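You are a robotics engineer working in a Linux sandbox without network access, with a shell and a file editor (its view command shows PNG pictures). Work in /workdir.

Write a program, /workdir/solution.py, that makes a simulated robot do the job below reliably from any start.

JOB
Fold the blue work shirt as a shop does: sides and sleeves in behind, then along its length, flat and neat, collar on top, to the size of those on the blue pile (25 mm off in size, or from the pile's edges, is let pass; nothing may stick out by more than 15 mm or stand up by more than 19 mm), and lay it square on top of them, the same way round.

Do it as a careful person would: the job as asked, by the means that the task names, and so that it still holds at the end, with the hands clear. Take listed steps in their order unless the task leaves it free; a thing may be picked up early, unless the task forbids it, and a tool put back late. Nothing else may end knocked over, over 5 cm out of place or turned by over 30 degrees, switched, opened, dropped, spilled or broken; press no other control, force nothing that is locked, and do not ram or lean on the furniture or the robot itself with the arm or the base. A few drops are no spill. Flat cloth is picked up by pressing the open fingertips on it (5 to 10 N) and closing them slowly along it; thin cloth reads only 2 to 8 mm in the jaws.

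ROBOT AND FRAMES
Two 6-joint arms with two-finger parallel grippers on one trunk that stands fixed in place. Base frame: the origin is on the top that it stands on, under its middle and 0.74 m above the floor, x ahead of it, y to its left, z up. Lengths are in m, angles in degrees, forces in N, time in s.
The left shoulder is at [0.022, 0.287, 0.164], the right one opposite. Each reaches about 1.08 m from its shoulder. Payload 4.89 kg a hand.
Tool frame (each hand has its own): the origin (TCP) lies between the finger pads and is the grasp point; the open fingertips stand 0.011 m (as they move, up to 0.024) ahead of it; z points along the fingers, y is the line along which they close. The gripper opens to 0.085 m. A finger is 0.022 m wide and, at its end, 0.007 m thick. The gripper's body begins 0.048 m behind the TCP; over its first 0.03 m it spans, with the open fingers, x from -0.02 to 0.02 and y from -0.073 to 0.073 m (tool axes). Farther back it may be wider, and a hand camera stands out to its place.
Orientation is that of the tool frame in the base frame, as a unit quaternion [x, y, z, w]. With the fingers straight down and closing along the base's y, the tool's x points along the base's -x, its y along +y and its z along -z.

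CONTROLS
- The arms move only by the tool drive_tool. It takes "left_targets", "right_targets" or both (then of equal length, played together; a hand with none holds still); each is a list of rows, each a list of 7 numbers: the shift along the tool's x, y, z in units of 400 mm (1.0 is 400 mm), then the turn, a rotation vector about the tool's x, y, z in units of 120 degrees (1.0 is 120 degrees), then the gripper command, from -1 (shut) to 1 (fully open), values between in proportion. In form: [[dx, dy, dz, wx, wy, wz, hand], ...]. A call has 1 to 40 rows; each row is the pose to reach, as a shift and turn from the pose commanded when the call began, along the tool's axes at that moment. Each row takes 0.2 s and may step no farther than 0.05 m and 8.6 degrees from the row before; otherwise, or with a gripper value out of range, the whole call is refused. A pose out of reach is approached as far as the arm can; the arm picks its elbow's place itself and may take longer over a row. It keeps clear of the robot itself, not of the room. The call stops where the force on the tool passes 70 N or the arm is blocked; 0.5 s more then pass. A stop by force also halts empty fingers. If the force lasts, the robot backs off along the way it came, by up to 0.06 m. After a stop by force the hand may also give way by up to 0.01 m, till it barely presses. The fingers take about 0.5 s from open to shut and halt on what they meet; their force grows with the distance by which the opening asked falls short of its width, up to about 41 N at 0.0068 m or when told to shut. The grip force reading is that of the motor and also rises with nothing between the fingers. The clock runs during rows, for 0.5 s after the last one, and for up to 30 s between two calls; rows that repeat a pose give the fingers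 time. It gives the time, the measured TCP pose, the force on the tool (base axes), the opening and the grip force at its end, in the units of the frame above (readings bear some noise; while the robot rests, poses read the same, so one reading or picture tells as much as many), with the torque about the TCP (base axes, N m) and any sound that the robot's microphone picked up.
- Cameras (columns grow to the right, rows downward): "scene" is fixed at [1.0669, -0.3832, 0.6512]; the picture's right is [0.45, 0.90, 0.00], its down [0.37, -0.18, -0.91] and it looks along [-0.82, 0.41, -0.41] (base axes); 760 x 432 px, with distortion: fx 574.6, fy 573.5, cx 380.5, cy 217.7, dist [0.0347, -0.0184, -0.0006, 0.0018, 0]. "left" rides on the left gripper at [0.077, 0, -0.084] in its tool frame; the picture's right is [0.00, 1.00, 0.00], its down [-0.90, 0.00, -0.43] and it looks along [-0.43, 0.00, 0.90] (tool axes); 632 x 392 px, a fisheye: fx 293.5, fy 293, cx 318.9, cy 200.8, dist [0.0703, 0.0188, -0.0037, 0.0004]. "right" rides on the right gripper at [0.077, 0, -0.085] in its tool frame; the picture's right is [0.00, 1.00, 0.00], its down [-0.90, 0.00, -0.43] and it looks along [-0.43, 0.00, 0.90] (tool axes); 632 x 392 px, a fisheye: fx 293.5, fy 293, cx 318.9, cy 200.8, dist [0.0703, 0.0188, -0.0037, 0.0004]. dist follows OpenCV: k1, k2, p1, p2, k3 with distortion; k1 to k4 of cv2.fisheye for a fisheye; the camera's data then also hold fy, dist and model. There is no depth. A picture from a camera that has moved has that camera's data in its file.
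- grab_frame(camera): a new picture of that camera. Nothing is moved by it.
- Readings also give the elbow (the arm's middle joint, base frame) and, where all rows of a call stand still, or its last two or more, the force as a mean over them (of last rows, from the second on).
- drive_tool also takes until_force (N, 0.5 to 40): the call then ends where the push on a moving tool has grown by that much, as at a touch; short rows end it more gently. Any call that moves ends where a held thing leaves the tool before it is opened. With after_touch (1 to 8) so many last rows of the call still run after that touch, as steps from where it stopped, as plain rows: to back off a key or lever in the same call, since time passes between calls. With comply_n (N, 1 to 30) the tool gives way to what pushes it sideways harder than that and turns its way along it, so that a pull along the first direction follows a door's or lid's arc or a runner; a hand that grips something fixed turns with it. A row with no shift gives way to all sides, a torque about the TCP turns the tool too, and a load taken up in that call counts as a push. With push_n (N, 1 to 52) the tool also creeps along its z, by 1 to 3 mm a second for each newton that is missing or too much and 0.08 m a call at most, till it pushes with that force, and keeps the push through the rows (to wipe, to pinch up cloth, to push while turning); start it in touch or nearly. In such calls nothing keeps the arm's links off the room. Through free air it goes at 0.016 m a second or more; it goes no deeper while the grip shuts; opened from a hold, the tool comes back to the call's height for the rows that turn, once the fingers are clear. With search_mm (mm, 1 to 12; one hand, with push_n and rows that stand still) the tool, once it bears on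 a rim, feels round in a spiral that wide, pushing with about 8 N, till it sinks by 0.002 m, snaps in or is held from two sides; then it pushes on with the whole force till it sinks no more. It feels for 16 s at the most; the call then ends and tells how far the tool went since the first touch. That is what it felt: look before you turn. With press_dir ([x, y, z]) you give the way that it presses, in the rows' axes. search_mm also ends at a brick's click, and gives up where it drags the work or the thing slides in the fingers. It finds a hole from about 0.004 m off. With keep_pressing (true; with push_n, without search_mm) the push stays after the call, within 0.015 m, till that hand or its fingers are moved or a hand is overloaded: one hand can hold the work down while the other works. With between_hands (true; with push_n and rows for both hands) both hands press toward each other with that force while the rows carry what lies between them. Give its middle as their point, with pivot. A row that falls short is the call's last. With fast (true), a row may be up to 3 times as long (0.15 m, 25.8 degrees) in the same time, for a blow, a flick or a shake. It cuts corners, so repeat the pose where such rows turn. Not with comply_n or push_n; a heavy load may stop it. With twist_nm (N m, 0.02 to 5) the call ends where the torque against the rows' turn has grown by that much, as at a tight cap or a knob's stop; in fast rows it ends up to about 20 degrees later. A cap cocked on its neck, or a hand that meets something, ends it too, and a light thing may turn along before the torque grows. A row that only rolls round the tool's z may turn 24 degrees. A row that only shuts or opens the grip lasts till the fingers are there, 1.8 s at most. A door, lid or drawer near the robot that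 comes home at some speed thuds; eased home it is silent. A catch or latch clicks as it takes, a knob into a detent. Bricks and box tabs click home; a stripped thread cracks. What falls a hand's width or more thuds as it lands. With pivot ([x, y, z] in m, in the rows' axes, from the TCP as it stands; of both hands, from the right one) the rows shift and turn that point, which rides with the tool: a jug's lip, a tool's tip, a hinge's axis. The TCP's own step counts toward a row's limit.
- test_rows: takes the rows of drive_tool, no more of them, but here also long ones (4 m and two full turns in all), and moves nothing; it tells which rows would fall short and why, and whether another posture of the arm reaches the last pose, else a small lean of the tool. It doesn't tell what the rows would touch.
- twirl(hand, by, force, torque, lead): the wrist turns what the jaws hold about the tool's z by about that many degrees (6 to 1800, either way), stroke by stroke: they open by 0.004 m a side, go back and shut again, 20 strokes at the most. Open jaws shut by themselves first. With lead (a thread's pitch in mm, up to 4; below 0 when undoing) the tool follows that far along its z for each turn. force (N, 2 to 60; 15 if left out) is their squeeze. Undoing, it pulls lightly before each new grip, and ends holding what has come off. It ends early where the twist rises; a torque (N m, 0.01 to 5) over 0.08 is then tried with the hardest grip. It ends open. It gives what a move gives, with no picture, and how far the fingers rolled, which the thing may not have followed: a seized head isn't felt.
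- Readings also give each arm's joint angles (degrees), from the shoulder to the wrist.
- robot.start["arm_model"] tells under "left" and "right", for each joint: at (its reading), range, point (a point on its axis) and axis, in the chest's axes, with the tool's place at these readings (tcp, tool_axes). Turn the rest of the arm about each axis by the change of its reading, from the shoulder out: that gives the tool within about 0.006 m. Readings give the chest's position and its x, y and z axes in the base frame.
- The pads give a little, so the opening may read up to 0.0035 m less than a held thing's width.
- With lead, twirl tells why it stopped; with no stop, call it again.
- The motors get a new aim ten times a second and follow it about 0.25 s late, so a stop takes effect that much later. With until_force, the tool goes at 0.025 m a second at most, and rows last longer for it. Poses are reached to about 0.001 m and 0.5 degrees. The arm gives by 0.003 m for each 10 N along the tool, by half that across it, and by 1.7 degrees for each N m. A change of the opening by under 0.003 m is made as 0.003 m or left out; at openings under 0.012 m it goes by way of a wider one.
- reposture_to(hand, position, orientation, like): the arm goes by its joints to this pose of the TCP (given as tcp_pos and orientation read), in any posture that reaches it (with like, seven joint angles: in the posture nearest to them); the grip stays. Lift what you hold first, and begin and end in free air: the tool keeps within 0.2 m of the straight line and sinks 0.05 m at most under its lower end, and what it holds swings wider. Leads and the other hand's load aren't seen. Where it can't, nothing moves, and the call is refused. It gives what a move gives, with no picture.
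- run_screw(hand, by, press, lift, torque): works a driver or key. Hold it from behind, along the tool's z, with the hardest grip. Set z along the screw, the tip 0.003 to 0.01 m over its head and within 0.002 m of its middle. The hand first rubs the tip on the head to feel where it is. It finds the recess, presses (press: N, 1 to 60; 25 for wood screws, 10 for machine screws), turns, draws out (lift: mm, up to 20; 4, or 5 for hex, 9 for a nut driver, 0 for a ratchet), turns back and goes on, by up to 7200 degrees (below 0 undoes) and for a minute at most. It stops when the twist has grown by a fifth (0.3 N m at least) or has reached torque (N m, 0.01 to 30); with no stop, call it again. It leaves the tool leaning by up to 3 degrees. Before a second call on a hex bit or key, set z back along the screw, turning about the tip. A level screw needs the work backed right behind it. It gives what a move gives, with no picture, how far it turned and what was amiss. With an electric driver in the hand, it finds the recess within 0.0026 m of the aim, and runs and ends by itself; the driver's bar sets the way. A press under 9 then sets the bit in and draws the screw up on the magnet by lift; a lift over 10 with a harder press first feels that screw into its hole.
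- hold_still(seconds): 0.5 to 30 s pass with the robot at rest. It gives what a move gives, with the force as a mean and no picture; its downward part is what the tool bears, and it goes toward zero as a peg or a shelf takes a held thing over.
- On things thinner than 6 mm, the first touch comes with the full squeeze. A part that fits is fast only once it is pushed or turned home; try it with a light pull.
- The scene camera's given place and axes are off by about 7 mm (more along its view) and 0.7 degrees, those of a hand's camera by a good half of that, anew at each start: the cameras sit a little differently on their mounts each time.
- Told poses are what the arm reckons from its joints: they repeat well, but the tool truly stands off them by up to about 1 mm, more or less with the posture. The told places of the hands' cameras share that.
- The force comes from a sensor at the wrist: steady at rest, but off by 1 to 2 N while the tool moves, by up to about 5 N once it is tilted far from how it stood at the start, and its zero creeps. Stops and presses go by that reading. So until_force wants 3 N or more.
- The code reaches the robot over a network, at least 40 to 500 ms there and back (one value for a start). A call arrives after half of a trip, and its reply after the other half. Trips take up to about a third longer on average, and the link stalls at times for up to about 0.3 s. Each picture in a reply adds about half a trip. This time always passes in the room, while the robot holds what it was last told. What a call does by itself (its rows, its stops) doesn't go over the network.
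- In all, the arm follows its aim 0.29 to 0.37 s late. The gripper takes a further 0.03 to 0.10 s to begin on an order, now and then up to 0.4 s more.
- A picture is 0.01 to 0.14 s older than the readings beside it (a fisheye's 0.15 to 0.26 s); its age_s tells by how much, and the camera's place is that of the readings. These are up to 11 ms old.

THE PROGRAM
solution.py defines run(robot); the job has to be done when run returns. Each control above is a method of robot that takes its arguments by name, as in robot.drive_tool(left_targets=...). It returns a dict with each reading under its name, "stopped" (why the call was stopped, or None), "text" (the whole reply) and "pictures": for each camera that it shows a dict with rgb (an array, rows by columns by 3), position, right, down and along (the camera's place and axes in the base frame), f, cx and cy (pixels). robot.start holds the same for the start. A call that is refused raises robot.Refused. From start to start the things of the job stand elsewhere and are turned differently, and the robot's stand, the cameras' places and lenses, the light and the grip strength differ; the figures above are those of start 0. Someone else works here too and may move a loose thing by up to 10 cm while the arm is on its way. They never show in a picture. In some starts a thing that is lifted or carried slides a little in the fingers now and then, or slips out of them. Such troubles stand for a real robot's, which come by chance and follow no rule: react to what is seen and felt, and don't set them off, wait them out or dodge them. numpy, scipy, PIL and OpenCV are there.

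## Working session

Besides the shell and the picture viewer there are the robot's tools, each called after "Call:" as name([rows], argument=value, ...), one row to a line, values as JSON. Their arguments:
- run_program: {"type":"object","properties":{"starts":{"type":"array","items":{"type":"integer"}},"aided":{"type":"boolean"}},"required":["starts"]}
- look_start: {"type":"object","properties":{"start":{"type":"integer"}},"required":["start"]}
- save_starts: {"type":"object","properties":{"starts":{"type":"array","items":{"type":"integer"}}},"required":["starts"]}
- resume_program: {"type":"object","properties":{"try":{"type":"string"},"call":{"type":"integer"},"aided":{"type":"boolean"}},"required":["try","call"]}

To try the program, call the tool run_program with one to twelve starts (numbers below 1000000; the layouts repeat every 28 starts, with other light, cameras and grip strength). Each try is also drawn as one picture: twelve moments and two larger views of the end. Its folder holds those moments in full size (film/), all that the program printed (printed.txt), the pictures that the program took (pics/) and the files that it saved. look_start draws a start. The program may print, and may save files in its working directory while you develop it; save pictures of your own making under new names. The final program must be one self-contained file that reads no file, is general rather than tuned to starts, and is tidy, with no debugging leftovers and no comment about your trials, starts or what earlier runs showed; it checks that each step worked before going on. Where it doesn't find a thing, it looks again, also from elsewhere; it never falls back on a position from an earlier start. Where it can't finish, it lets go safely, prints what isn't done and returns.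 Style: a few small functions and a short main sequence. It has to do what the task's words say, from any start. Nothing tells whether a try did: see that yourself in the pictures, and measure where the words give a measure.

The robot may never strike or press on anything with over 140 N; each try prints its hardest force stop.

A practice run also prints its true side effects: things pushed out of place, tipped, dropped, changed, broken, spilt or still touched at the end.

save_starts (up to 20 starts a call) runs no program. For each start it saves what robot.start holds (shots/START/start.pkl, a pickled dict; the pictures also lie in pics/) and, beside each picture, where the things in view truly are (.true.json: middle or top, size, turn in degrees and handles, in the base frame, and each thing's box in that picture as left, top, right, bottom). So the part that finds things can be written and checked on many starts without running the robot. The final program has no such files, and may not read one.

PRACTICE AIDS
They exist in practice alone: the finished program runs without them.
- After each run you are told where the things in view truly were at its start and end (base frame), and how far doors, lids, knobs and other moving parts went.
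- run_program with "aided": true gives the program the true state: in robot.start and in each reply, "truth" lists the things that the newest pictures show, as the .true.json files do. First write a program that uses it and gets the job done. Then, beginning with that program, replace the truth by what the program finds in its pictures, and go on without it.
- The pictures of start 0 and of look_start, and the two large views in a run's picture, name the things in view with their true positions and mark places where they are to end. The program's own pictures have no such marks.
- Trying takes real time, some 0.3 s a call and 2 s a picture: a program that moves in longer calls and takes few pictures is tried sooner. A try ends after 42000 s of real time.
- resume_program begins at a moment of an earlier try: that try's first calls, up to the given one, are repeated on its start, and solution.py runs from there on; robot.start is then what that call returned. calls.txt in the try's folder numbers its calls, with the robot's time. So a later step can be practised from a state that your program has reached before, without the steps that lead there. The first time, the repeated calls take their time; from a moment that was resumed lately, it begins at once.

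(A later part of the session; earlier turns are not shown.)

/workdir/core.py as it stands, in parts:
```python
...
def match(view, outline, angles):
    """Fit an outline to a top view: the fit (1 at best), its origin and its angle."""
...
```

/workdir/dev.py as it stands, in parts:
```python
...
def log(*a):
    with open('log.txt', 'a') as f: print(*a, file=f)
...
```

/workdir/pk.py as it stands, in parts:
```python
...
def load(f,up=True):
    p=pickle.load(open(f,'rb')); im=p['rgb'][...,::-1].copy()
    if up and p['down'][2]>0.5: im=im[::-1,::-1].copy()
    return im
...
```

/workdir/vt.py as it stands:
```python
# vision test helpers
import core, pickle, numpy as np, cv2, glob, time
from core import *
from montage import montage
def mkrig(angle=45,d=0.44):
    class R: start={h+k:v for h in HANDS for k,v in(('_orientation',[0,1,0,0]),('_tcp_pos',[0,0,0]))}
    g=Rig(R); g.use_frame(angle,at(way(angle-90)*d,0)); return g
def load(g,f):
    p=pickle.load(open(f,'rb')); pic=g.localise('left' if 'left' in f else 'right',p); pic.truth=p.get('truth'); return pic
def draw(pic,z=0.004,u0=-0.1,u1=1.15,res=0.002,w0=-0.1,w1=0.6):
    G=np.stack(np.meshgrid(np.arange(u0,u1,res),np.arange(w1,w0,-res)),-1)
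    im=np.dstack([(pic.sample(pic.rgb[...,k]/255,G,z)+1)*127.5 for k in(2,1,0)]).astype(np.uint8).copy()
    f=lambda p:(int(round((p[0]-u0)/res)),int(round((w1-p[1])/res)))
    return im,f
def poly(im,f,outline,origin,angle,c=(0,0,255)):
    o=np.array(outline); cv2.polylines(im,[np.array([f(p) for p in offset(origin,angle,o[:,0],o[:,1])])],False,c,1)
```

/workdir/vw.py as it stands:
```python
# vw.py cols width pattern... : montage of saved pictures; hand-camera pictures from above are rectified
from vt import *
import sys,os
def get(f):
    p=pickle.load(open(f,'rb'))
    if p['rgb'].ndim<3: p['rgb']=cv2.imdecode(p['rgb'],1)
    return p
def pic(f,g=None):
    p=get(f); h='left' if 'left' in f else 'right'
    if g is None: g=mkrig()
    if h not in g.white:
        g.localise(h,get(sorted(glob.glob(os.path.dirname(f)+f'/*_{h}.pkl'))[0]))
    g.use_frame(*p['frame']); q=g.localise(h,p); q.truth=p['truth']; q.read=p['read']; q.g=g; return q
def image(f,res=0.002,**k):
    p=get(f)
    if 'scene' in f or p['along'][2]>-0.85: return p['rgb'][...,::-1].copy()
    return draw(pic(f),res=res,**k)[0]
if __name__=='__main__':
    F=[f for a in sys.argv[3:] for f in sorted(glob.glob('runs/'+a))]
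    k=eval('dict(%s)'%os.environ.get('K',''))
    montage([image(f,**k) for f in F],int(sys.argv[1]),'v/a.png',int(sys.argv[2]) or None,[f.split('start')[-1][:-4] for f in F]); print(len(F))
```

```bash
cd /workdir && ls runs/022_start233/*.pkl runs/022_start234/*.pkl | grep spread | tr '\n' ' '; grep -n -E "truth|take_tip |find_shoulder|find_heap" runs/022_start234/log.txt | cut -c1-200 | head -90
```

```text
runs/022_start233/016_spread_left.pkl runs/022_start233/021_spread_left.pkl runs/022_start233/023_spread_left.pkl runs/022_start233/026_spread_right.pkl runs/022_start233/028_spread_right.pkl runs/022_start233/033_spread_left.pkl runs/022_start233/035_spread_left.pkl runs/022_start233/037_spread_left.pkl runs/022_start233/040_spread_left.pkl runs/022_start233/046_spread_right.pkl runs/022_start233/048_spread_right.pkl runs/022_start233/051_spread_left.pkl runs/022_start233/053_spread_left.pkl runs/022_start233/056_spread_right.pkl runs/022_start233/058_spread_right.pkl runs/022_start233/063_spread_left.pkl runs/022_start233/065_spread_left.pkl runs/022_start233/067_spread_left.pkl runs/022_start233/070_spread_left.pkl runs/022_start233/076_spread_right.pkl runs/022_start233/078_spread_right.pkl runs/022_start233/083_spread_left.pkl runs/022_start233/095_spread_left.pkl runs/022_start233/101_spread_left.pkl runs/022_start233/103_spread_left.pkl runs/022_start233/106_spread_left.pkl runs/022_start233/108_spread_left.pkl runs/022_start233/111_spread_right.pkl runs/022_start233/113_spread_right.pkl runs/022_start233/118_spread_left.pkl runs/022_start234/016_spread_left.pkl runs/022_start234/021_spread_right.pkl runs/022_start234/023_spread_right.pkl runs/022_start234/026_spread_left.pkl runs/022_start234/028_spread_left.pkl runs/022_start234/031_spread_right.pkl runs/022_start234/033_spread_right.pkl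 runs/022_start234/038_spread_left.pkl runs/022_start234/040_spread_left.pkl runs/022_start234/042_spread_left.pkl runs/022_start234/045_spread_left.pkl runs/022_start234/051_spread_right.pkl runs/022_start234/053_spread_right.pkl runs/022_start234/058_spread_left.pkl runs/022_start234/060_spread_left.pkl runs/022_start234/062_spread_left.pkl runs/022_start234/065_spread_left.pkl runs/022_start234/071_spread_left.pkl runs/022_start234/077_spread_right.pkl runs/022_start234/079_spread_right.pkl runs/022_start234/082_spread_right.pkl runs/022_start234/084_spread_right.pkl runs/022_start234/087_spread_left.pkl runs/022_start234/089_spread_left.pkl runs/022_start234/092_spread_right.pkl runs/022_start234/094_spread_right.pkl runs/022_start234/099_spread_left.pkl runs/022_start234/101_spread_left.pkl runs/022_start234/103_spread_left.pkl 4:      truth [[0.241, -0.083, 0.055], [0.317, -0.132, 0.002], [0.255, -0.102, 0.001], [0.343, 0.009, 0.001], [0.282, -0.054, 0.004]] top 0.133
6:      truth [[0.241, -0.083, 0.055], [0.317, -0.132, 0.002], [0.255, -0.102, 0.001], [0.343, 0.009, 0.001], [0.282, -0.054, 0.004]] top 0.133
11:      truth [[0.112, 0.171, 0.055], [0.131, 0.083, 0.002], [0.108, 0.148, 0.001], [0.249, 0.164, 0.001], [0.161, 0.163, 0.004]] top 0.133
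15:      truth [[0.112, 0.171, 0.055], [0.131, 0.083, 0.002], [0.108, 0.148, 0.001], [0.249, 0.164, 0.001], [0.161, 0.163, 0.004]] top 0.133
23:      truth [[0.112, 0.171, 0.055], [0.131, 0.083, 0.002], [0.108, 0.148, 0.001], [0.249, 0.164, 0.001], [0.161, 0.163, 0.004]] top 0.133
27:      truth [[0.112, 0.171, 0.055], [0.131, 0.083, 0.002], [0.108, 0.148, 0.001], [0.249, 0.164, 0.001], [0.161, 0.163, 0.004]] top 0.133
28:    find_heap (array([0.126, 0.157]), True)
33:21 look right spread>take_diagonal>take_tip False
34:      truth [[0.328, 0.129, 0.881], [0.331, 0.089, 0.694], [0.281, 0.152, 0.519], [0.371, 0.227, 0.723], [0.35, 0.141, 0.665]] top 1.029
36:22 spread>take_diagonal>take_tip t 42.6 wall 252 | l [0.334, 0.189, 0.998] w0.0038 F[-2.1, 2.1, 1.2] | r [0.193, 0.063, 0.527] w0.0851 F[0.3, 0.7, -2.5] 
37:23 look right spread>take_diagonal>take_tip False
38:      truth [[0.328, 0.129, 0.881], [0.331, 0.088, 0.695], [0.281, 0.145, 0.52], [0.366, 0.227, 0.723], [0.349, 0.141, 0.666]] top 1.029
40:24 spread>take_diagonal>take_tip t 45.9 wall 327 | l [0.334, 0.189, 0.998] w0.0038 F[-1.8, 2.1, 0.9] | r [0.284, 0.141, 0.529] w0.0021 F[-0.1, 0.6, -2.1] 
41:    take_tip 0.4841688675070961
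43:26 look left spread>take_diagonal>take_tip False
44:      truth [[0.371, 0.127, 0.282], [0.414, 0.084, 0.533], [0.325, 0.167, 0.998], [0.277, 0.161, 0.353], [0.386, 0.072, 0.696]] top 1.026
46:27 spread>take_diagonal>take_tip t 55.4 wall 569 | l [0.435, 0.258, 0.295] w0.0847 F[-1.4, 1.0, 1.3] | r [0.31, 0.166, 0.997] w0.0021 F[0.4, 2.2, -3.9] 
47:28 look left spread>take_diagonal>take_tip False
48:      truth [[0.372, 0.136, 0.282], [0.429, 0.105, 0.532], [0.325, 0.167, 0.998], [0.283, 0.161, 0.352], [0.409, 0.089, 0.696]] top 1.025
50:29 spread>take_diagonal>take_tip t 58.6 wall 636 | l [0.37, 0.126, 0.305] w0.0021 F[-1.3, 1.5, 1.3] | r [0.31, 0.166, 0.997] w0.0021 F[0.1, 2.6, -4.1] 
51:    take_tip 0.7107224414557101
53:31 look right spread>take_diagonal>take_tip False
54:      truth [[0.332, 0.159, 1.0], [0.269, 0.133, 0.604], [0.347, 0.147, 0.25], [0.259, 0.161, 0.487], [0.388, 0.166, 0.331]] top 1.027
56:32 spread>take_diagonal>take_tip t 68.7 wall 815 | l [0.335, 0.195, 0.998] w0.0021 F[-1.6, 1.8, 0.8] | r [0.222, 0.067, 0.259] w0.0851 F[-0.1, 0.5, -2.3] 
57:33 look right spread>take_diagonal>take_tip False
58:      truth [[0.332, 0.159, 1.0], [0.27, 0.128, 0.604], [0.349, 0.14, 0.249], [0.259, 0.154, 0.486], [0.389, 0.167, 0.33]] top 1.026
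60:34 spread>take_diagonal>take_tip t 72.2 wall 874 | l [0.335, 0.195, 0.998] w0.0021 F[-1.3, 1.8, 0.3] | r [0.342, 0.138, 0.268] w0.0028 F[-0.6, 0.9, -2.4] 
61:    take_tip 0.7447259460730806
66:      truth [[0.895, 0.321, 0.041], [0.637, 0.145, 0.002], [0.161, 0.355, 0.012], [0.513, 0.207, 0.001], [0.21, 0.381, 0.007]] top 0.148
67:    find_shoulder None
70:      truth [[0.895, 0.321, 0.041], [0.637, 0.145, 0.002], [0.161, 0.355, 0.012], [0.513, 0.207, 0.001], [0.21, 0.381, 0.007]] top 0.148
71:    find_shoulder None
74:      truth [[0.895, 0.321, 0.041], [0.637, 0.145, 0.002], [0.161, 0.355, 0.012], [0.513, 0.207, 0.001], [0.21, 0.381, 0.007]] top 0.148
75:    find_shoulder None
79:      truth [[0.895, 0.321, 0.041], [0.637, 0.145, 0.002], [0.162, 0.36, 0.009], [0.513, 0.207, 0.001], [0.211, 0.384, 0.002]] top 0.07
80:    find_heap (array([0.216, 0.347]), False)
86:51 look right spread>take_diagonal>take_tip False
87:      truth [[0.419, 0.112, 0.319], [0.361, 0.149, 0.41], [0.309, 0.077, 0.801], [0.38, 0.199, 0.575], [0.304, 0.18, 0.929]] top 1.023
89:52 spread>take_diagonal>take_tip t 112.8 wall 1585 | l [0.336, 0.185, 0.994] w0.0028 F[-1.5, 1.9, 0.2] | r [0.238, 0.065, 0.294] w0.0851 F[0.1, 0.5, -1.8] 
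90:53 look right spread>take_diagonal>take_tip False
91:      truth [[0.417, 0.12, 0.318], [0.356, 0.152, 0.41], [0.311, 0.077, 0.801], [0.371, 0.205, 0.575], [0.302, 0.179, 0.929]] top 1.022
93:54 spread>take_diagonal>take_tip t 116.2 wall 1643 | l [0.336, 0.185, 0.994] w0.0028 F[-1.6, 1.5, 0.6] | r [0.371, 0.16, 0.3] w0.0038 F[-0.3, 0.1, -1.9] 
94:    take_tip 0.7132247223730077
99:      truth [[0.705, 0.164, 0.002], [0.774, 0.096, 0.014], [0.948, 0.133, 0.09], [0.858, 0.133, 0.05], [0.845, 0.301, 0.073]] top 0.117
100:    find_shoulder None
103:      truth [[0.705, 0.164, 0.002], [0.774, 0.096, 0.014], [0.948, 0.133, 0.09], [0.858, 0.133, 0.05], [0.845, 0.301, 0.073]] top 0.117
104:    find_shoulder None
107:      truth [[0.705, 0.164, 0.002], [0.774, 0.096, 0.014], [0.948, 0.133, 0.09], [0.858, 0.133, 0.05], [0.845, 0.301, 0.073]] top 0.117
108:    find_shoulder None
112:      truth [[0.705, 0.164, 0.002], [0.774, 0.096, 0.014], [0.948, 0.133, 0.09], [0.858, 0.133, 0.05], [0.845, 0.301, 0.073]] top 0.117
113:    find_heap (array([0.752, 0.107]), True)
120:      truth [[0.705, 0.164, 0.002], [0.774, 0.096, 0.014], [0.948, 0.133, 0.09], [0.858, 0.133, 0.05], [0.845, 0.301, 0.073]] top 0.117
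121:    find_heap (array([0.747, 0.1  ]), True)
127:77 look right spread>take_diagonal>take_tip False
128:      truth [[0.322, 0.193, 0.897], [0.231, 0.153, 0.728], [0.394, 0.031, 0.482], [0.298, 0.159, 0.639], [0.401, 0.155, 0.543]] top 1.029
130:78 spread>take_diagonal>take_tip t 170.6 wall 2129 | l [0.335, 0.19, 0.995] w0.0035 F[-2.1, 2.1, 1.6] | r [0.251, 0.062, 0.464] w0.0847 F[-0.1, 0.5, -2.0] 
131:79 look right spread>take_diagonal>take_tip False
132:      truth [[0.322, 0.193, 0.897], [0.227, 0.154, 0.729], [0.39, 0.036, 0.48], [0.294, 0.16, 0.64], [0.395, 0.157, 0.542]] top 1.029
134:80 spread>take_diagonal>take_tip t 173.3 wall 2174 | l [0.335, 0.19, 0.995] w0.0035 F[-2.2, 2.2, 1.6] | r [0.392, 0.154, 0.467] w0.0528 F[-0.3, 0.7, -1.9] 
135:81 spread>take_diagonal>take_tip t 176.6 wall 2228 | l [0.335, 0.19, 0.995] w0.0035 F[-2.1, 2.1, 0.9] | r [0.332, -0.102, 0.467] w0.0851 F[-0.7, -0.3, -1.0] 
136:82 look right spread>take_diagonal>take_tip False
137:      truth [[0.32, 0.193, 0.897], [0.226, 0.154, 0.729], [0.397, 0.067, 0.469], [0.296, 0.159, 0.638], [0.402, 0.152, 0.538]] top 1.03
139:83 spread>take_diagonal>take_tip t 178.9 wall 2262 | l [0.335, 0.19, 0.995] w0.0035 F[-2.3, 2.3, 1.2] | r [0.244, 0.064, 0.459] w0.0851 F[-0.0, 0.1, -2.1] 
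140:84 look right spread>take_diagonal>take_tip False
141:      truth [[0.32, 0.193, 0.897], [0.227, 0.152, 0.728], [0.403, 0.071, 0.469], [0.296, 0.158, 0.638], [0.402, 0.154, 0.538]] top 1.029
143:85 spread>take_diagonal>take_tip t 182.2 wall 2313 | l [0.335, 0.19, 0.995] w0.0035 F[-2.1, 1.8, 1.1] | r [0.383, 0.143, 0.464] w0.0049 F[-0.4, 0.4, -2.1] 
144:    take_tip 0.5514460813790067
146:87 look left spread>take_diagonal>take_tip False
147:      truth [[0.401, 0.216, 0.358], [0.318, 0.254, 0.538], [0.32, 0.167, 0.961], [0.336, 0.134, 0.536], [0.359, 0.129, 0.9]] top 1.032
149:88 spread>take_diagonal>take_tip t 192.2 wall 2490 | l [0.434, 0.3, 0.359] w0.0847 F[-1.2, 0.1, 1.0] | r [0.31, 0.168, 0.997] w0.0024 F[0.1, 2.2, -3.8] 
150:89 look left spread>take_diagonal>take_tip False
151:      truth [[0.392, 0.213, 0.357], [0.317, 0.26, 0.538], [0.319, 0.168, 0.961], [0.329, 0.134, 0.536], [0.357, 0.13, 0.9]] top 1.032
153:90 spread>take_diagonal>take_tip t 195.3 wall 2549 | l [0.396, 0.197, 0.357] w0.0028 F[-0.9, 1.5, 1.7] | r [0.31, 0.168, 0.997] w0.0024 F[0.1, 2.3, -3.7] 
154:    take_tip 0.6578213279880553
156:92 look right spread>take_diagonal>take_tip False
157:      truth [[0.335, 0.189, 0.998], [0.301, 0.22, 0.706], [0.442, 0.149, 0.331], [0.271, 0.196, 0.502], [0.321, 0.186, 0.341]] top 1.028
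159:93 spread>take_diagonal>take_tip t 205.1 wall 2688 | l [0.335, 0.19, 0.998] w0.0028 F[-2.0, 2.4, 0.4] | r [0.228, 0.067, 0.328] w0.0851 F[0.1, 0.4, -2.1] 
160:94 look right spread>take_diagonal>take_tip False
161:      truth [[0.335, 0.189, 0.997], [0.301, 0.216, 0.704], [0.441, 0.135, 0.331], [0.267, 0.189, 0.501], [0.32, 0.176, 0.341]] top 1.027
163:95 spread>take_diagonal>take_tip t 208.4 wall 2730 | l [0.335, 0.19, 0.998] w0.0028 F[-1.7, 2.0, 0.4] | r [0.35, 0.136, 0.333] w0.0038 F[-0.4, 0.7, -2.0] 
164:    take_tip 0.6797913946838284
169:      truth [[0.835, 0.312, 0.072], [0.646, 0.174, 0.002], [0.188, 0.286, 0.001], [0.472, 0.235, 0.001], [0.18, 0.364, 0.018]] top 0.139
170:    find_shoulder None
173:      truth [[0.835, 0.312, 0.072], [0.646, 0.174, 0.002], [0.188, 0.286, 0.001], [0.472, 0.235, 0.001], [0.18, 0.364, 0.018]] top 0.139
174:    find_shoulder None
177:      truth [[0.835, 0.312, 0.072], [0.646, 0.174, 0.002], [0.188, 0.286, 0.001], [0.472, 0.235, 0.001], [0.18, 0.364, 0.018]] top 0.139
178:    find_shoulder None
184:      truth [[0.835, 0.312, 0.072], [0.646, 0.174, 0.002], [0.188, 0.284, 0.001], [0.472, 0.235, 0.001], [0.181, 0.371, 0.002]] top 0.077
192:      truth [[0.474, 0.343, 0.047], [0.414, 0.191, 0.002], [0.086, 0.295, 0.002], [0.361, 0.239, 0.001], [0.082, 0.381, 0.002]] top 0.089
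```

```bash
cd /workdir && K="u0=-0.1,u1=1.15,res=0.0024" python vw.py 3 0 '022_start233/033_*' '022_start233/040_*' '022_start233/063_*' '022_start233/070_*' '022_start233/083_*' '022_start233/095_*' '022_start233/118_*' '022_start234/038_*' '022_start234/045_*' '022_start234/058_*' '022_start234/071_*' '022_start234/099_*'; sed -n 92,102p runs/022_start234/log.txt | cut -c1-260
```

```text
12
    find_tip [0.789 0.611 0.069]
54 spread>take_diagonal>take_tip t 116.2 wall 1643 | l [0.336, 0.185, 0.994] w0.0028 F[-1.6, 1.5, 0.6] | r [0.371, 0.16, 0.3] w0.0038 F[-0.3, 0.1, -1.9] 
    take_tip 0.7132247223730077
55 spread>lay_diagonal t 123.7 wall 1781 | l [0.877, 0.349, 0.104] w0.0028 F[-0.8, -0.0, 0.0] | r [0.15, 0.35, 0.103] w0.0 F[-0.1, -0.0, 0.4] 
56 spread>lay_diagonal t 125.8 wall 1811 | l [0.819, 0.319, 0.291] w0.0847 F[0.3, 0.3, -1.1] | r [0.151, 0.35, 0.104] w0.0 F[-0.3, -0.1, 0.3] 
57 spread>seek t 128.6 wall 1814 | l [0.5, 0.298, 0.55] w0.0847 F[-0.1, 0.6, -0.8] | r [0.151, 0.35, 0.104] w0.0 F[-0.1, -0.1, 0.4] 
58 look left spread>seek False
      truth [[0.705, 0.164, 0.002], [0.774, 0.096, 0.014], [0.948, 0.133, 0.09], [0.858, 0.133, 0.05], [0.845, 0.301, 0.073]] top 0.117
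    find_shoulder None
59 spread>seek t 130.4 wall 1816 | l [0.42, 0.219, 0.552] w0.0847 F[-0.4, 0.7, -0.1] | r [0.151, 0.35, 0.104] w0.0 F[-0.1, -0.1, 0.5] 
60 look left spread>seek False
```

View /workdir/v/a.png

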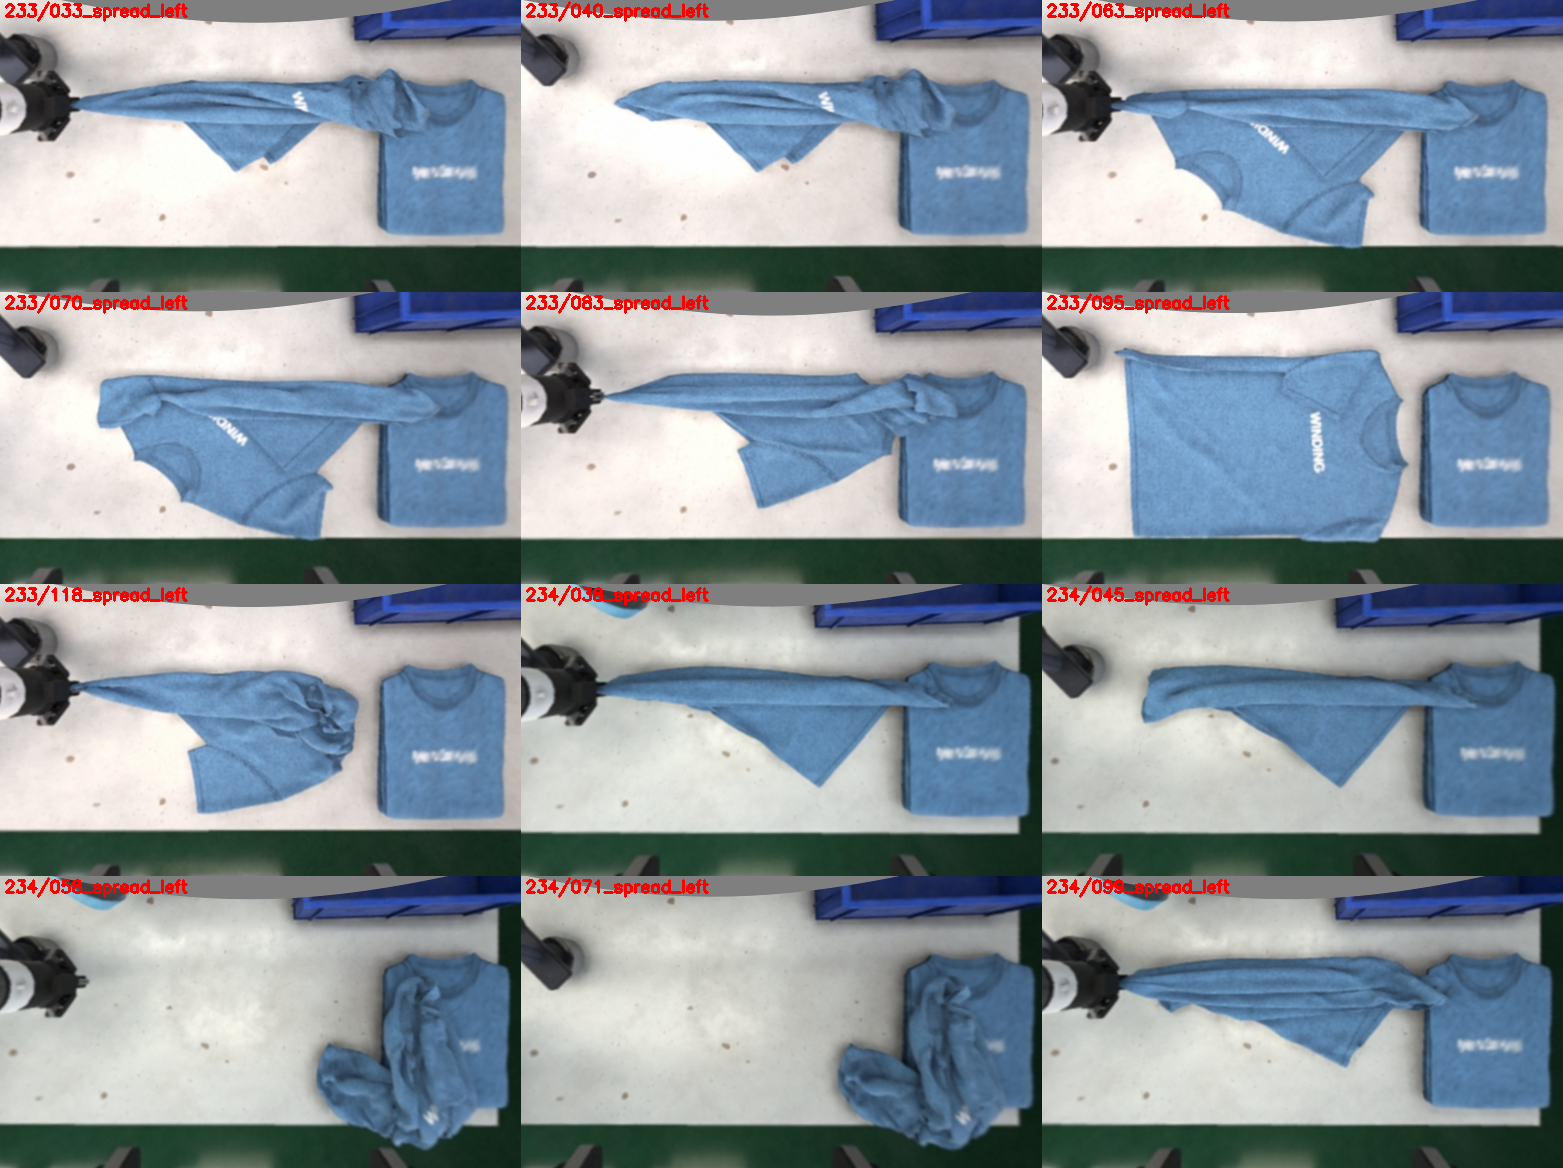

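```bash
cd /workdir && cat > scan.py <<'EOF'
import glob,re,pickle,numpy as np,os
for d in sorted(glob.glob('runs/0*_start*')):
    F=sorted(glob.glob(d+'/0[0-2]*.pkl'))[:7]
    rows=[]
    for f in F:
        try: p=pickle.load(open(f,'rb'))
        except Exception as e: continue
        if not isinstance(p,dict) or not p.get('truth'): continue
        s=[t for t in p['truth'] if t['name']=='blue work shirt']; q=[t for t in p['truth'] if t['name']=='folded blue work shirt']
        key=lambda t:t.get('middle') or t.get('center') or t.get('position')
        rows.append((os.path.basename(f)[:14],np.round(key(s[0])[:2],2).tolist() if s else None,np.round(key(q[0])[:2],2).tolist() if q else None))
    S=[tuple(r[1]) for r in rows if r[1] and ('survey' in r[0] or 'pile' in r[0])]
    Q=[tuple(r[2]) for r in rows[:4] if r[2]]
    L=open(d+'/log.txt').read() if os.path.exists(d+'/log.txt') else ''
    print(d[5:],len(set(S)),len(set(Q)),'heaps',L.count('find_heap'),'lost',len(re.findall('held thing left',L)), [re.match(r'\d+ (\S+)',l)[1] for l in L.split('\n') if 'held thing left' in l and re.match(r'\d+ (\S+)',l)])
EOF
python scan.py | tail -60; python - <<'EOF'
import pickle,glob
p=pickle.load(open(sorted(glob.glob('/workdir/runs/022_start224/*.pkl'))[0],'rb'))
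for t in p['truth']: print(t)
EOF
```

```text
004_start0 0 0 heaps 0 lost 0 []
005_start0 0 0 heaps 0 lost 0 []
005_start1 0 0 heaps 0 lost 0 []
005_start10 0 0 heaps 0 lost 0 []
005_start11 0 0 heaps 0 lost 0 []
005_start2 0 0 heaps 0 lost 0 []
005_start3 0 0 heaps 0 lost 0 []
005_start4 0 0 heaps 0 lost 0 []
005_start5 0 0 heaps 0 lost 0 []
005_start6 0 0 heaps 0 lost 0 []
005_start7 0 0 heaps 0 lost 0 []
005_start8 0 0 heaps 0 lost 0 []
005_start9 0 0 heaps 0 lost 0 []
006_start1 0 0 heaps 0 lost 0 []
007_start17 0 0 heaps 0 lost 0 []
008_start13 0 0 heaps 0 lost 0 []
008_start17 0 0 heaps 0 lost 0 []
008_start2 0 0 heaps 0 lost 0 []
008_start4 0 0 heaps 0 lost 0 []
008_start7 0 0 heaps 0 lost 0 []
008_start8 0 0 heaps 0 lost 0 []
009_start13 0 0 heaps 0 lost 0 []
009_start17 0 0 heaps 0 lost 0 []
009_start2 0 0 heaps 0 lost 0 []
009_start4 0 0 heaps 0 lost 0 []
009_start7 0 0 heaps 0 lost 0 []
009_start8 0 0 heaps 0 lost 0 []
010_start3 0 0 heaps 0 lost 0 []
011_start5 0 0 heaps 0 lost 0 []
012_start1 0 0 heaps 0 lost 0 []
012_start2 0 0 heaps 0 lost 0 []
012_start3 0 0 heaps 0 lost 0 []
012_start4 0 0 heaps 0 lost 0 []
012_start6 0 0 heaps 0 lost 0 []
012_start8 0 0 heaps 0 lost 0 []
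013_start1 0 0 heaps 0 lost 0 []
013_start2 0 0 heaps 0 lost 0 []
013_start3 0 0 heaps 0 lost 3 []
013_start4 0 0 heaps 0 lost 0 []
013_start6 0 0 heaps 0 lost 0 []
013_start8 0 0 heaps 0 lost 0 []
{'name': 'blue work shirt', 'centre': [0.219, 0.003, 0.045], 'corners': [[0.116, -0.002, 0.09], [0.242, -0.104, 0.001], [0.378, -0.006, 0.002], [0.224, 0.15, 0.001]], 'top_z': 0.133, 'own_corners': [[0.213, -0.007, 0.055], [0.303, -0.017, 0.001], [0.234, -0.018, 0.001], [0.263, 0.121, 0.001]], 'lies_open': 0.13, 'neck': [0.237, 0.037, 0.004]}Traceback (most recent call last):
  File "/workdir/scan.py", line 11, in <module>
    rows.append((os.path.basename(f)[:14],np.round(key(s[0])[:2],2).tolist() if s else None,np.round(key(q[0])[:2],2).tolist() if q else None))
                                                   ~~~~~~~~~^^^^
TypeError: 'NoneType' object is not subscriptable
```

```bash
cd /workdir && sed -i "s/key=lambda t:.*/key=lambda t:t['centre']/; s#runs/0\*_start\*#runs/0[12]*_start*#" scan.py && python scan.py | tail -56; python - <<'EOF'
import pickle,glob
p=pickle.load(open(sorted(glob.glob('/workdir/runs/022_start224/*.pkl'))[0],'rb'))
for t in p['truth']: print(t)
EOF
```

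```text
013_start3 0 0 heaps 0 lost 3 []
013_start4 0 0 heaps 0 lost 0 []
013_start6 0 0 heaps 0 lost 0 []
013_start8 0 0 heaps 0 lost 0 []
014_start29 1 0 heaps 1 lost 0 []
014_start30 1 0 heaps 1 lost 0 []
014_start31 1 0 heaps 1 lost 0 []
014_start32 1 0 heaps 1 lost 0 []
014_start35 1 0 heaps 1 lost 0 []
014_start39 1 0 heaps 1 lost 0 []
015_start57 1 0 heaps 1 lost 0 []
015_start58 1 0 heaps 1 lost 0 []
015_start59 1 0 heaps 1 lost 0 []
015_start60 1 0 heaps 1 lost 0 []
015_start63 1 0 heaps 1 lost 0 []
015_start67 1 0 heaps 1 lost 0 []
016_start11 0 0 heaps 0 lost 0 []
016_start3 0 0 heaps 0 lost 0 []
016_start6 0 0 heaps 0 lost 0 []
016_start7 0 0 heaps 0 lost 0 []
017_start85 1 0 heaps 1 lost 0 []
017_start86 1 0 heaps 1 lost 0 []
017_start87 1 0 heaps 1 lost 0 []
017_start88 1 0 heaps 1 lost 0 []
017_start91 1 0 heaps 1 lost 0 []
017_start95 1 0 heaps 1 lost 0 []
018_start113 1 0 heaps 1 lost 0 []
018_start114 1 0 heaps 1 lost 0 []
018_start115 1 0 heaps 1 lost 0 []
018_start116 1 0 heaps 1 lost 0 []
018_start119 1 0 heaps 1 lost 0 []
018_start123 1 0 heaps 1 lost 0 []
019_start140 1 0 heaps 1 lost 0 []
019_start146 1 0 heaps 1 lost 1 ['turn_packet']
019_start148 1 0 heaps 1 lost 0 []
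019_start149 1 0 heaps 1 lost 0 []
019_start150 1 0 heaps 1 lost 0 []
019_start153 1 0 heaps 1 lost 0 []
020_start168 1 0 heaps 1 lost 0 []
020_start169 1 0 heaps 1 lost 0 []
020_start174 1 0 heaps 1 lost 0 []
020_start176 1 0 heaps 1 lost 0 []
020_start178 1 0 heaps 1 lost 0 []
020_start179 1 0 heaps 1 lost 0 []
021_start196 1 0 heaps 1 lost 1 ['turn_packet']
021_start197 1 0 heaps 1 lost 0 []
021_start198 1 0 heaps 1 lost 0 []
021_start199 1 0 heaps 1 lost 0 []
021_start202 1 0 heaps 1 lost 0 []
021_start207 1 0 heaps 1 lost 0 []
022_start224 1 0 heaps 1 lost 0 []
022_start225 1 0 heaps 1 lost 0 []
022_start228 1 0 heaps 1 lost 0 []
022_start231 1 0 heaps 1 lost 0 []
022_start233 1 0 heaps 4 lost 0 []
022_start234 1 0 heaps 4 lost 0 []
{'name': 'blue work shirt', 'centre': [0.219, 0.003, 0.045], 'corners': [[0.116, -0.002, 0.09], [0.242, -0.104, 0.001], [0.378, -0.006, 0.002], [0.224, 0.15, 0.001]], 'top_z': 0.133, 'own_corners': [[0.213, -0.007, 0.055], [0.303, -0.017, 0.001], [0.234, -0.018, 0.001], [0.263, 0.121, 0.001]], 'lies_open': 0.13, 'neck': [0.237, 0.037, 0.004]}
```

```bash
cd /workdir && for d in runs/02*; do echo -n "${d:5} "; grep find_pile $d/log.txt | sed 's/.*centre=array(\[//; s/\]), collar=np.float64(/ /; s/), width.*//' | tr -d ',' | tr '\n' '|' | cut -c1-230; echo; done; cat mock.py | head -120
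```

```text
020_start168 0.588 0.231 102.5|0.943 0.24  91.0|0.509 0.234 93.0|0.566 0.219 101.5|0.568 0.219 100.5|

020_start169 0.655 0.218 100.0|0.954 0.225 90.0|0.542 0.224 89.0|0.66  0.236 98.5|

020_start174 0.776 0.228 92.0|0.945 0.231 90.5|

020_start176 0.722 0.206 89.0|0.957 0.21  90.0|0.54  0.204 90.0|0.743 0.207 92.5|0.728 0.204 92.5|

020_start178 0.556 0.242 83.5|0.954 0.24  90.0|0.542 0.245 84.5|

020_start179 0.761 0.23  97.5|0.951 0.234 90.5|

021_start196 0.6   0.228 103.0|0.6   0.228 103.0|0.951 0.24  90.5|0.951 0.24  90.5|0.546 0.24  90.0|0.579 0.227 85.5|0.528 0.231 89.5|0.585 0.231 90.0|

021_start197 0.649 0.228 100.5|0.652 0.227 100.0|0.948 0.234 90.0|0.945 0.234 90.0|0.644 0.222 101.5|

021_start198 0.789 0.233 86.0|0.792 0.233 86.0|0.942 0.237 90.0|0.943 0.237 91.0|0.533 0.237 92.0|0.531 0.231 90.0|0.779 0.23  85.0|

021_start199 0.599 0.213 92.5|0.599 0.213 92.5|0.954 0.213 90.0|0.954 0.213 90.0|0.534 0.217 94.5|0.533 0.216 92.5|0.597 0.207 89.5|

021_start202 0.781 0.225 91.0|0.782 0.225 92.0|0.954 0.228 90.5|0.954 0.228 90.0|0.558 0.231 90.0|0.54  0.225 90.0|0.768 0.225 90.0|

021_start207 0.758 0.236 97.5|0.758 0.239 97.5|0.948 0.237 90.0|0.951 0.237 90.0|0.757 0.227 99.5|

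022_start224 0.597 0.231 103.0|0.597 0.231 103.0|0.951 0.243 90.0|0.948 0.243 90.0|0.541 0.24  91.0|0.534 0.228 90.5|0.585 0.232 94.0|

022_start225 0.649 0.221 100.0|0.652 0.221 100.0|0.948 0.228 90.0|0.948 0.228 90.0|0.539 0.234 92.0|0.558 0.246 90.0|0.66  0.235 94.5|

022_start228 0.693 0.261 89.5|0.693 0.261 89.5|0.951 0.264 90.0|0.954 0.264 90.0|0.543 0.264 90.0|0.551 0.242 88.5|0.7   0.254 87.0|

022_start231 0.718 0.235 95.0|0.72  0.235 94.5|0.943 0.24  91.0|0.945 0.24  90.0|0.519 0.241 94.0|0.522 0.223 94.0|0.703 0.235 95.5|

022_start233 0.772 0.227 83.5|0.772 0.227 83.5|0.945 0.228 90.0|0.945 0.228 90.0|

022_start234 0.559 0.242 83.5|0.559 0.242 83.5|0.951 0.234 90.0|0.951 0.234 90.0|0.559 0.238 83.0|

# kinematic dry run of core.py: rows, reach, clearance; no cloth
import numpy as np,pickle,kin,json,sys,inspect,importlib
from scipy.spatial.transform import Rotation as Rot
import core
from core import *
from t10 import TH
class Mock:
    class Refused(Exception): pass
    def __init__(s,i,angle,d):
        s.start=pickle.load(open(f'/workdir/shots/{i}/start.pkl','rb'))
        s.st={k:v for k,v in s.start.items()}; s.st['stopped']=None; s.n=0; s.d=d; s.angle=angle; s.times={}
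        s.cmd={h:(np.array(s.st[h+'_tcp_pos']),Rot.from_quat(s.st[h+'_orientation'])) for h in HANDS}
    def where(s): return '>'.join(f'{f.function}:{f.lineno}' for f in inspect.stack(0)[::-1] if f.filename.endswith('core.py') and f.function not in('run','move','play'))
    def drive_tool(s,**kw):
        s.n+=1; paths={h:[s.cmd[h]] for h in HANDS}; w=s.where()
        for h in HANDS:
            rows=kw.get(h+'_targets')
            if not rows: continue
            assert len(rows)<=40
            p,R=s.cmd[h]
            path=[(p,R)]+[(p+R.apply(np.array(r[:3])*.4),R*Rot.from_rotvec(np.array(r[3:6])*120,degrees=True)) for r in rows]
            m=3 if kw.get('fast') else 1
            for a,b in zip(path,path[1:]):
                if not(np.linalg.norm(a[0]-b[0])<=0.05*m and np.degrees((a[1].inv()*b[1]).magnitude())<=8.6*m): print('STEP',w,h,np.linalg.norm(a[0]-b[0]),np.degrees((a[1].inv()*b[1]).magnitude()))
            if 'until_force' in kw: path=path[:max(2,int(len(path)*(1 if 'slide' in w else 0.65)))]
            bad=kin.check(h,path); paths[h]=path
            if bad: print('BAD',w,h,bad[:2],len(bad),'of',len(rows))
            s.cmd[h]=path[-1]
            s.st[h+'_tcp_pos']=list(path[-1][0]);s.st[h+'_orientation']=list(path[-1][1].as_quat()); n=len(path)-1
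            s.st[h+'_gripper_width']=max(0.004,(rows[-1][6]+1)/2*0.085)
        if s.n>=getattr(core,'FROM',0) and s.n<=getattr(core,'TO',999): s.clear(paths,n,w)
        s.st['stopped']='fault' if s.n==getattr(core,'FAULT',0) else None
        if s.st['stopped']: print('   fault at',w)
        s.st['time_s']+=0.2*n+0.8
        k='>'.join(x.split(':')[0] for x in w.split('>')[:2]); s.times[k]=s.times.get(k,0)+0.2*n+0.8
        return dict(s.st)
    def clear(s,paths,n,where):
        worst={}
        for i in range(1,n+1):
            B={h:kin.balls(h,*P[min(i,len(P)-1)]) for h,P in paths.items()}
            if any(b is None for b in B.values()): continue
            a,b=B['left'],B['right']
            M=kin.gaps(*[kin.caps(h,*P[min(i,len(P)-1)]) for h,P in paths.items()])-TH; ii,jj=np.unravel_index(M.argmin(),M.shape); c={'arms '+kin.NAMES[ii]+'-'+kin.NAMES[jj]:M.min()+0.02}
            for h,b in B.items():
                c['pole '+h]=(np.hypot(b[:,0]+0.05,b[:,1])-b[:,3]-np.where(b[:,2]-b[:,3]<0.11,0.06,0.02)).min()
                c['table '+h]=(b[:,2]-b[:,3]).min()+0.015
                u=b[:,:2]@way(s.angle); w=b[:,:2]@way(s.angle+90)+s.d
                c['crate '+h]=(np.linalg.norm(np.maximum([0.62-u,0.52-w,b[:,2]-0.16],0),axis=0)-b[:,3]).min()
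                c['self '+h]=(np.linalg.norm(b[:10,None,:3]-b[None,28:,:3],axis=2)-b[:10,None,3]-b[None,28:,3]).min()
            for k,v in c.items():
                if v<0.02 and v<worst.get(k,(9,))[0]: worst[k]=(round(float(v),3),i)
        if worst: print('NEAR',where,worst,'of',n)
    def hold_still(s,seconds): s.st['time_s']+=seconds; return dict(s.st)
D={0:.40,1:.435,2:.45,3:.445,4:.45,5:.5,6:.39,7:.40,8:.445,9:.455,10:.40,11:.495}
def dry(i):
    ang=90 if i==5 else 45; m=Mock(i,ang,D[i]); S={'pile':Slab(np.array([0.6,0.23]),98,*FOLDED),'n':0}
    import fakes; importlib.reload(fakes); fakes.patch(core,m,S)
    core.run(m); print('start',i,'calls',m.n,'time',round(m.st['time_s']),{k:round(v) for k,v in m.times.items()})
if __name__=='__main__':
    import os
    for i in sys.argv[1:]: importlib.reload(core); vars(core).update(eval('dict(%s)'%os.environ.get('K',''))); dry(int(i))
```

```bash
cd /workdir && nproc; for r in 014 015 017 018 019 020 021; do python sm.py $r | grep -E "^0" | cut -c1-150; done; cat fakes.py; cat ed.py
```

```text
2
014_start29 wall 1252 tip 0.50 | tip 0.76 | sh 0.54 0.10
014_start30 wall 846 tip 0.49 | tip 0.75 | sh None | sh None | sh None
014_start31 wall 1162 tip 0.49 | tip 0.73 | sh 0.55 0.10
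014_start32 wall 1101 tip 0.50 | tip 0.72 | sh 0.56 0.07
014_start35 wall 1046 tip 0.50 | tip 0.77 | sh 0.52 0.13
014_start39 wall 1076 tip 0.49 | tip 0.76 | sh 0.56 0.08
015_start57 wall 1951 tip 0.49 | tip 0.73 | sh 0.54 0.13 | STOP     raise Trouble(self.state["stopped"] or "a movestopped"] or "a move fell short") | 
015_start58 wall 2012 tip 0.48 | tip 0.73 | sh 0.53 0.12 | STOP     raise Trouble(self.state["stopped"] or "a movestopped"] or "a move fell short") | 
015_start59 wall 2198 tip 0.49 | tip 0.74 | sh 0.52 0.05
015_start60 wall 2040 tip 0.50 | tip 0.72 | sh 0.56 0.14 | STOP 60 let_go t 161.0 wall 2040 | l [0.344, 0.082, 0.1stopped in row 1 (left hand): the ar
015_start63 wall 1916 tip 0.49 | tip 0.75 | sh 0.54 0.11 | STOP     raise Trouble(self.state["stopped"] or "a movestopped"] or "a move fell short") | 
015_start67 wall 1888 tip 0.50 | tip 0.78 | sh 0.53 0.07
017_start85 wall 875 tip 0.59 | tip 0.70 | sh 0.64 0.29
017_start86 wall 1337 tip 0.49 | tip 0.73 | sh 0.54 0.06
017_start87 wall 1377 tip 0.50 | tip 0.72 | sh 0.54 0.10
017_start88 wall 1347 tip 0.51 | tip 0.73 | sh 0.54 0.10
017_start91 wall 1428 tip 0.50 | tip 0.74 | sh 0.52 0.09
017_start95 wall 1387 tip 0.50 | tip 0.77 | sh 0.51 0.08
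018_start113 wall 4067 tip 0.49 | tip 0.73 | sh 0.53 0.11
018_start114 wall 3784 tip 0.49 | tip 0.73 | sh 0.51 0.03 | STOP     raise Trouble(self.state["stopped"] or "a movestopped"] or "a move fell short") |
018_start115 wall 3604 tip 0.49 | tip 0.74 | sh 0.55 0.09
018_start116 wall 4093 tip 0.49 | tip 0.73 | sh 0.55 0.08
018_start119 wall 3602 tip 0.48 | tip 0.71 | sh 0.55 0.15
018_start123 wall 3687 tip 0.49 | tip 0.74 | sh 0.50 0.10 | STOP     raise Trouble(self.state["stopped"] or "a movestopped"] or "a move fell short") |
019_start140 wall 3763 tip 0.51 | tip 0.74 | sh 0.56 0.12 | 
019_start146 wall 3158 tip 0.49 | tip 0.73 | sh 0.54 0.10 | 
019_start148 wall 3492 tip 0.51 | tip 0.75 | sh 0.57 0.11 | 
019_start149 wall 3653 tip 0.49 | tip 0.74 | sh 0.57 0.10 | 
019_start150 wall 3433 tip 0.50 | tip 0.72 | sh 0.54 0.11 | 
019_start153 wall 3472 tip 0.48 | tip 0.73 | sh 0.57 0.14 | 
020_start168 wall 4267 tip 0.47 | tip 0.72 | sh 0.59 0.12 | 
020_start169 wall 4302 tip 0.50 | tip 0.75 | sh 0.50 0.18 | 
020_start174 wall 2201 tip 0.52 | tip 0.72 | sh 0.57 0.12
020_start176 wall 4409 tip 0.58 | tip 0.71 | sh 0.54 0.07 | 
020_start178 wall 4254 tip 0.48 | tip 0.71 | sh 0.52 0.04 | 
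020_start179 wall 3108 tip 0.58 | tip 0.64 | tip 0.69 | tip 0.75 | sh 0.53 0.05
021_start196 wall 3757 tip 0.50 | tip 0.76 | sh 0.60 0.11 | flat True | 
021_start197 wall 1819 tip 0.59 | tip 0.70 | sh 0.60 0.18 | flat None | flat None | flat None
021_start198 wall 3289 tip 0.49 | tip 0.72 | sh 0.53 0.11 | flat True | 
021_start199 wall 3284 tip 0.49 | tip 0.74 | sh 0.56 0.08 | flat True | 
021_start202 wall 3830 tip 0.58 | tip 0.72 | sh 0.56 0.08 | flat False | flat False | flat True | 
021_start207 wall 1931 tip 0.55 | tip 0.71 | tip 0.71 | sh 0.57 0.12 | flat None | flat None | flat None
import numpy as np,inspect
def patch(c,m,S):
    class P:
        def __init__(s,pos): s.position=pos
    def look(rig,hand):
        t,R,_=rig.pose[hand]; return P(t+R.apply([0.077,0,-0.1]))
    c.Rig.look=look
    c.find_edge=lambda p:(m.angle,c.at(c.way(m.angle-90)*m.d,0))
    def find_pile(p,*a):
        for f in inspect.stack():
            if f.function=='slide_pile' and 'goal' in f.frame.f_locals: S['pile']=S['pile']._replace(centre=f.frame.f_locals['goal'],collar=f.frame.f_locals['turned'])
        return S['pile']
    c.find_pile=find_pile
    c.find_heap=lambda p,pile:(np.array([0.2,0.2]),True) if S['n']==0 else (np.array([0.25,0.33]),False)
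    def find_tip(p,holder):
        S['n']+=1; r=holder+[0.03,0.03,-(0.48 if S['n']<3 else 0.72)]-p.position; return r/np.linalg.norm(r)
    c.find_tip=find_tip
    sh=[None]*3*getattr(c,'NOSH',0)
    c.find_shoulder=lambda p,pile:sh.pop() if sh else (np.array([0.57,0.11]),-44)
    fl=[((np.array([0.14,0.06]),np.array([0.7,0.06])),False)]*getattr(c,'FLIPS',0)
    c.find_flat=lambda p,pile:fl.pop() if fl else ((np.array([0.12,0.1]),np.array([0.7,0.1])),True)
    def slab(u0,u1): return c.Slab(np.array([(u0+u1)/2,0.17]),0,0.285,u1-u0)
    def find_folded(p,pile,collar):
        L=[f.frame.f_locals['length'] for f in inspect.stack(0) if f.function=='seek_folded'][0]
        return slab(0.095,0.785) if L>0.5 else slab(0.03,0.395) if collar==0 else c.Slab(np.array([0.19,0.23]),90,0.285,0.365)
    c.find_folded=find_folded
    oh=[0.04]*getattr(c,'OVER',0)
    c.find_overhang=lambda *a:oh.pop() if oh else 0.005
s=open('/workdir/core.py').read()
def rep(a,b):
    global s
    assert s.count(a)==1,(a,s.count(a)); s=s.replace(a,b)
def between(a,b,new):
    global s
    i=s.index(a); j=s.index(b,i+1) if b else len(s); s=s[:i]+new+s[j:]
def done(): open('/workdir/core.py','w').write(s)
```

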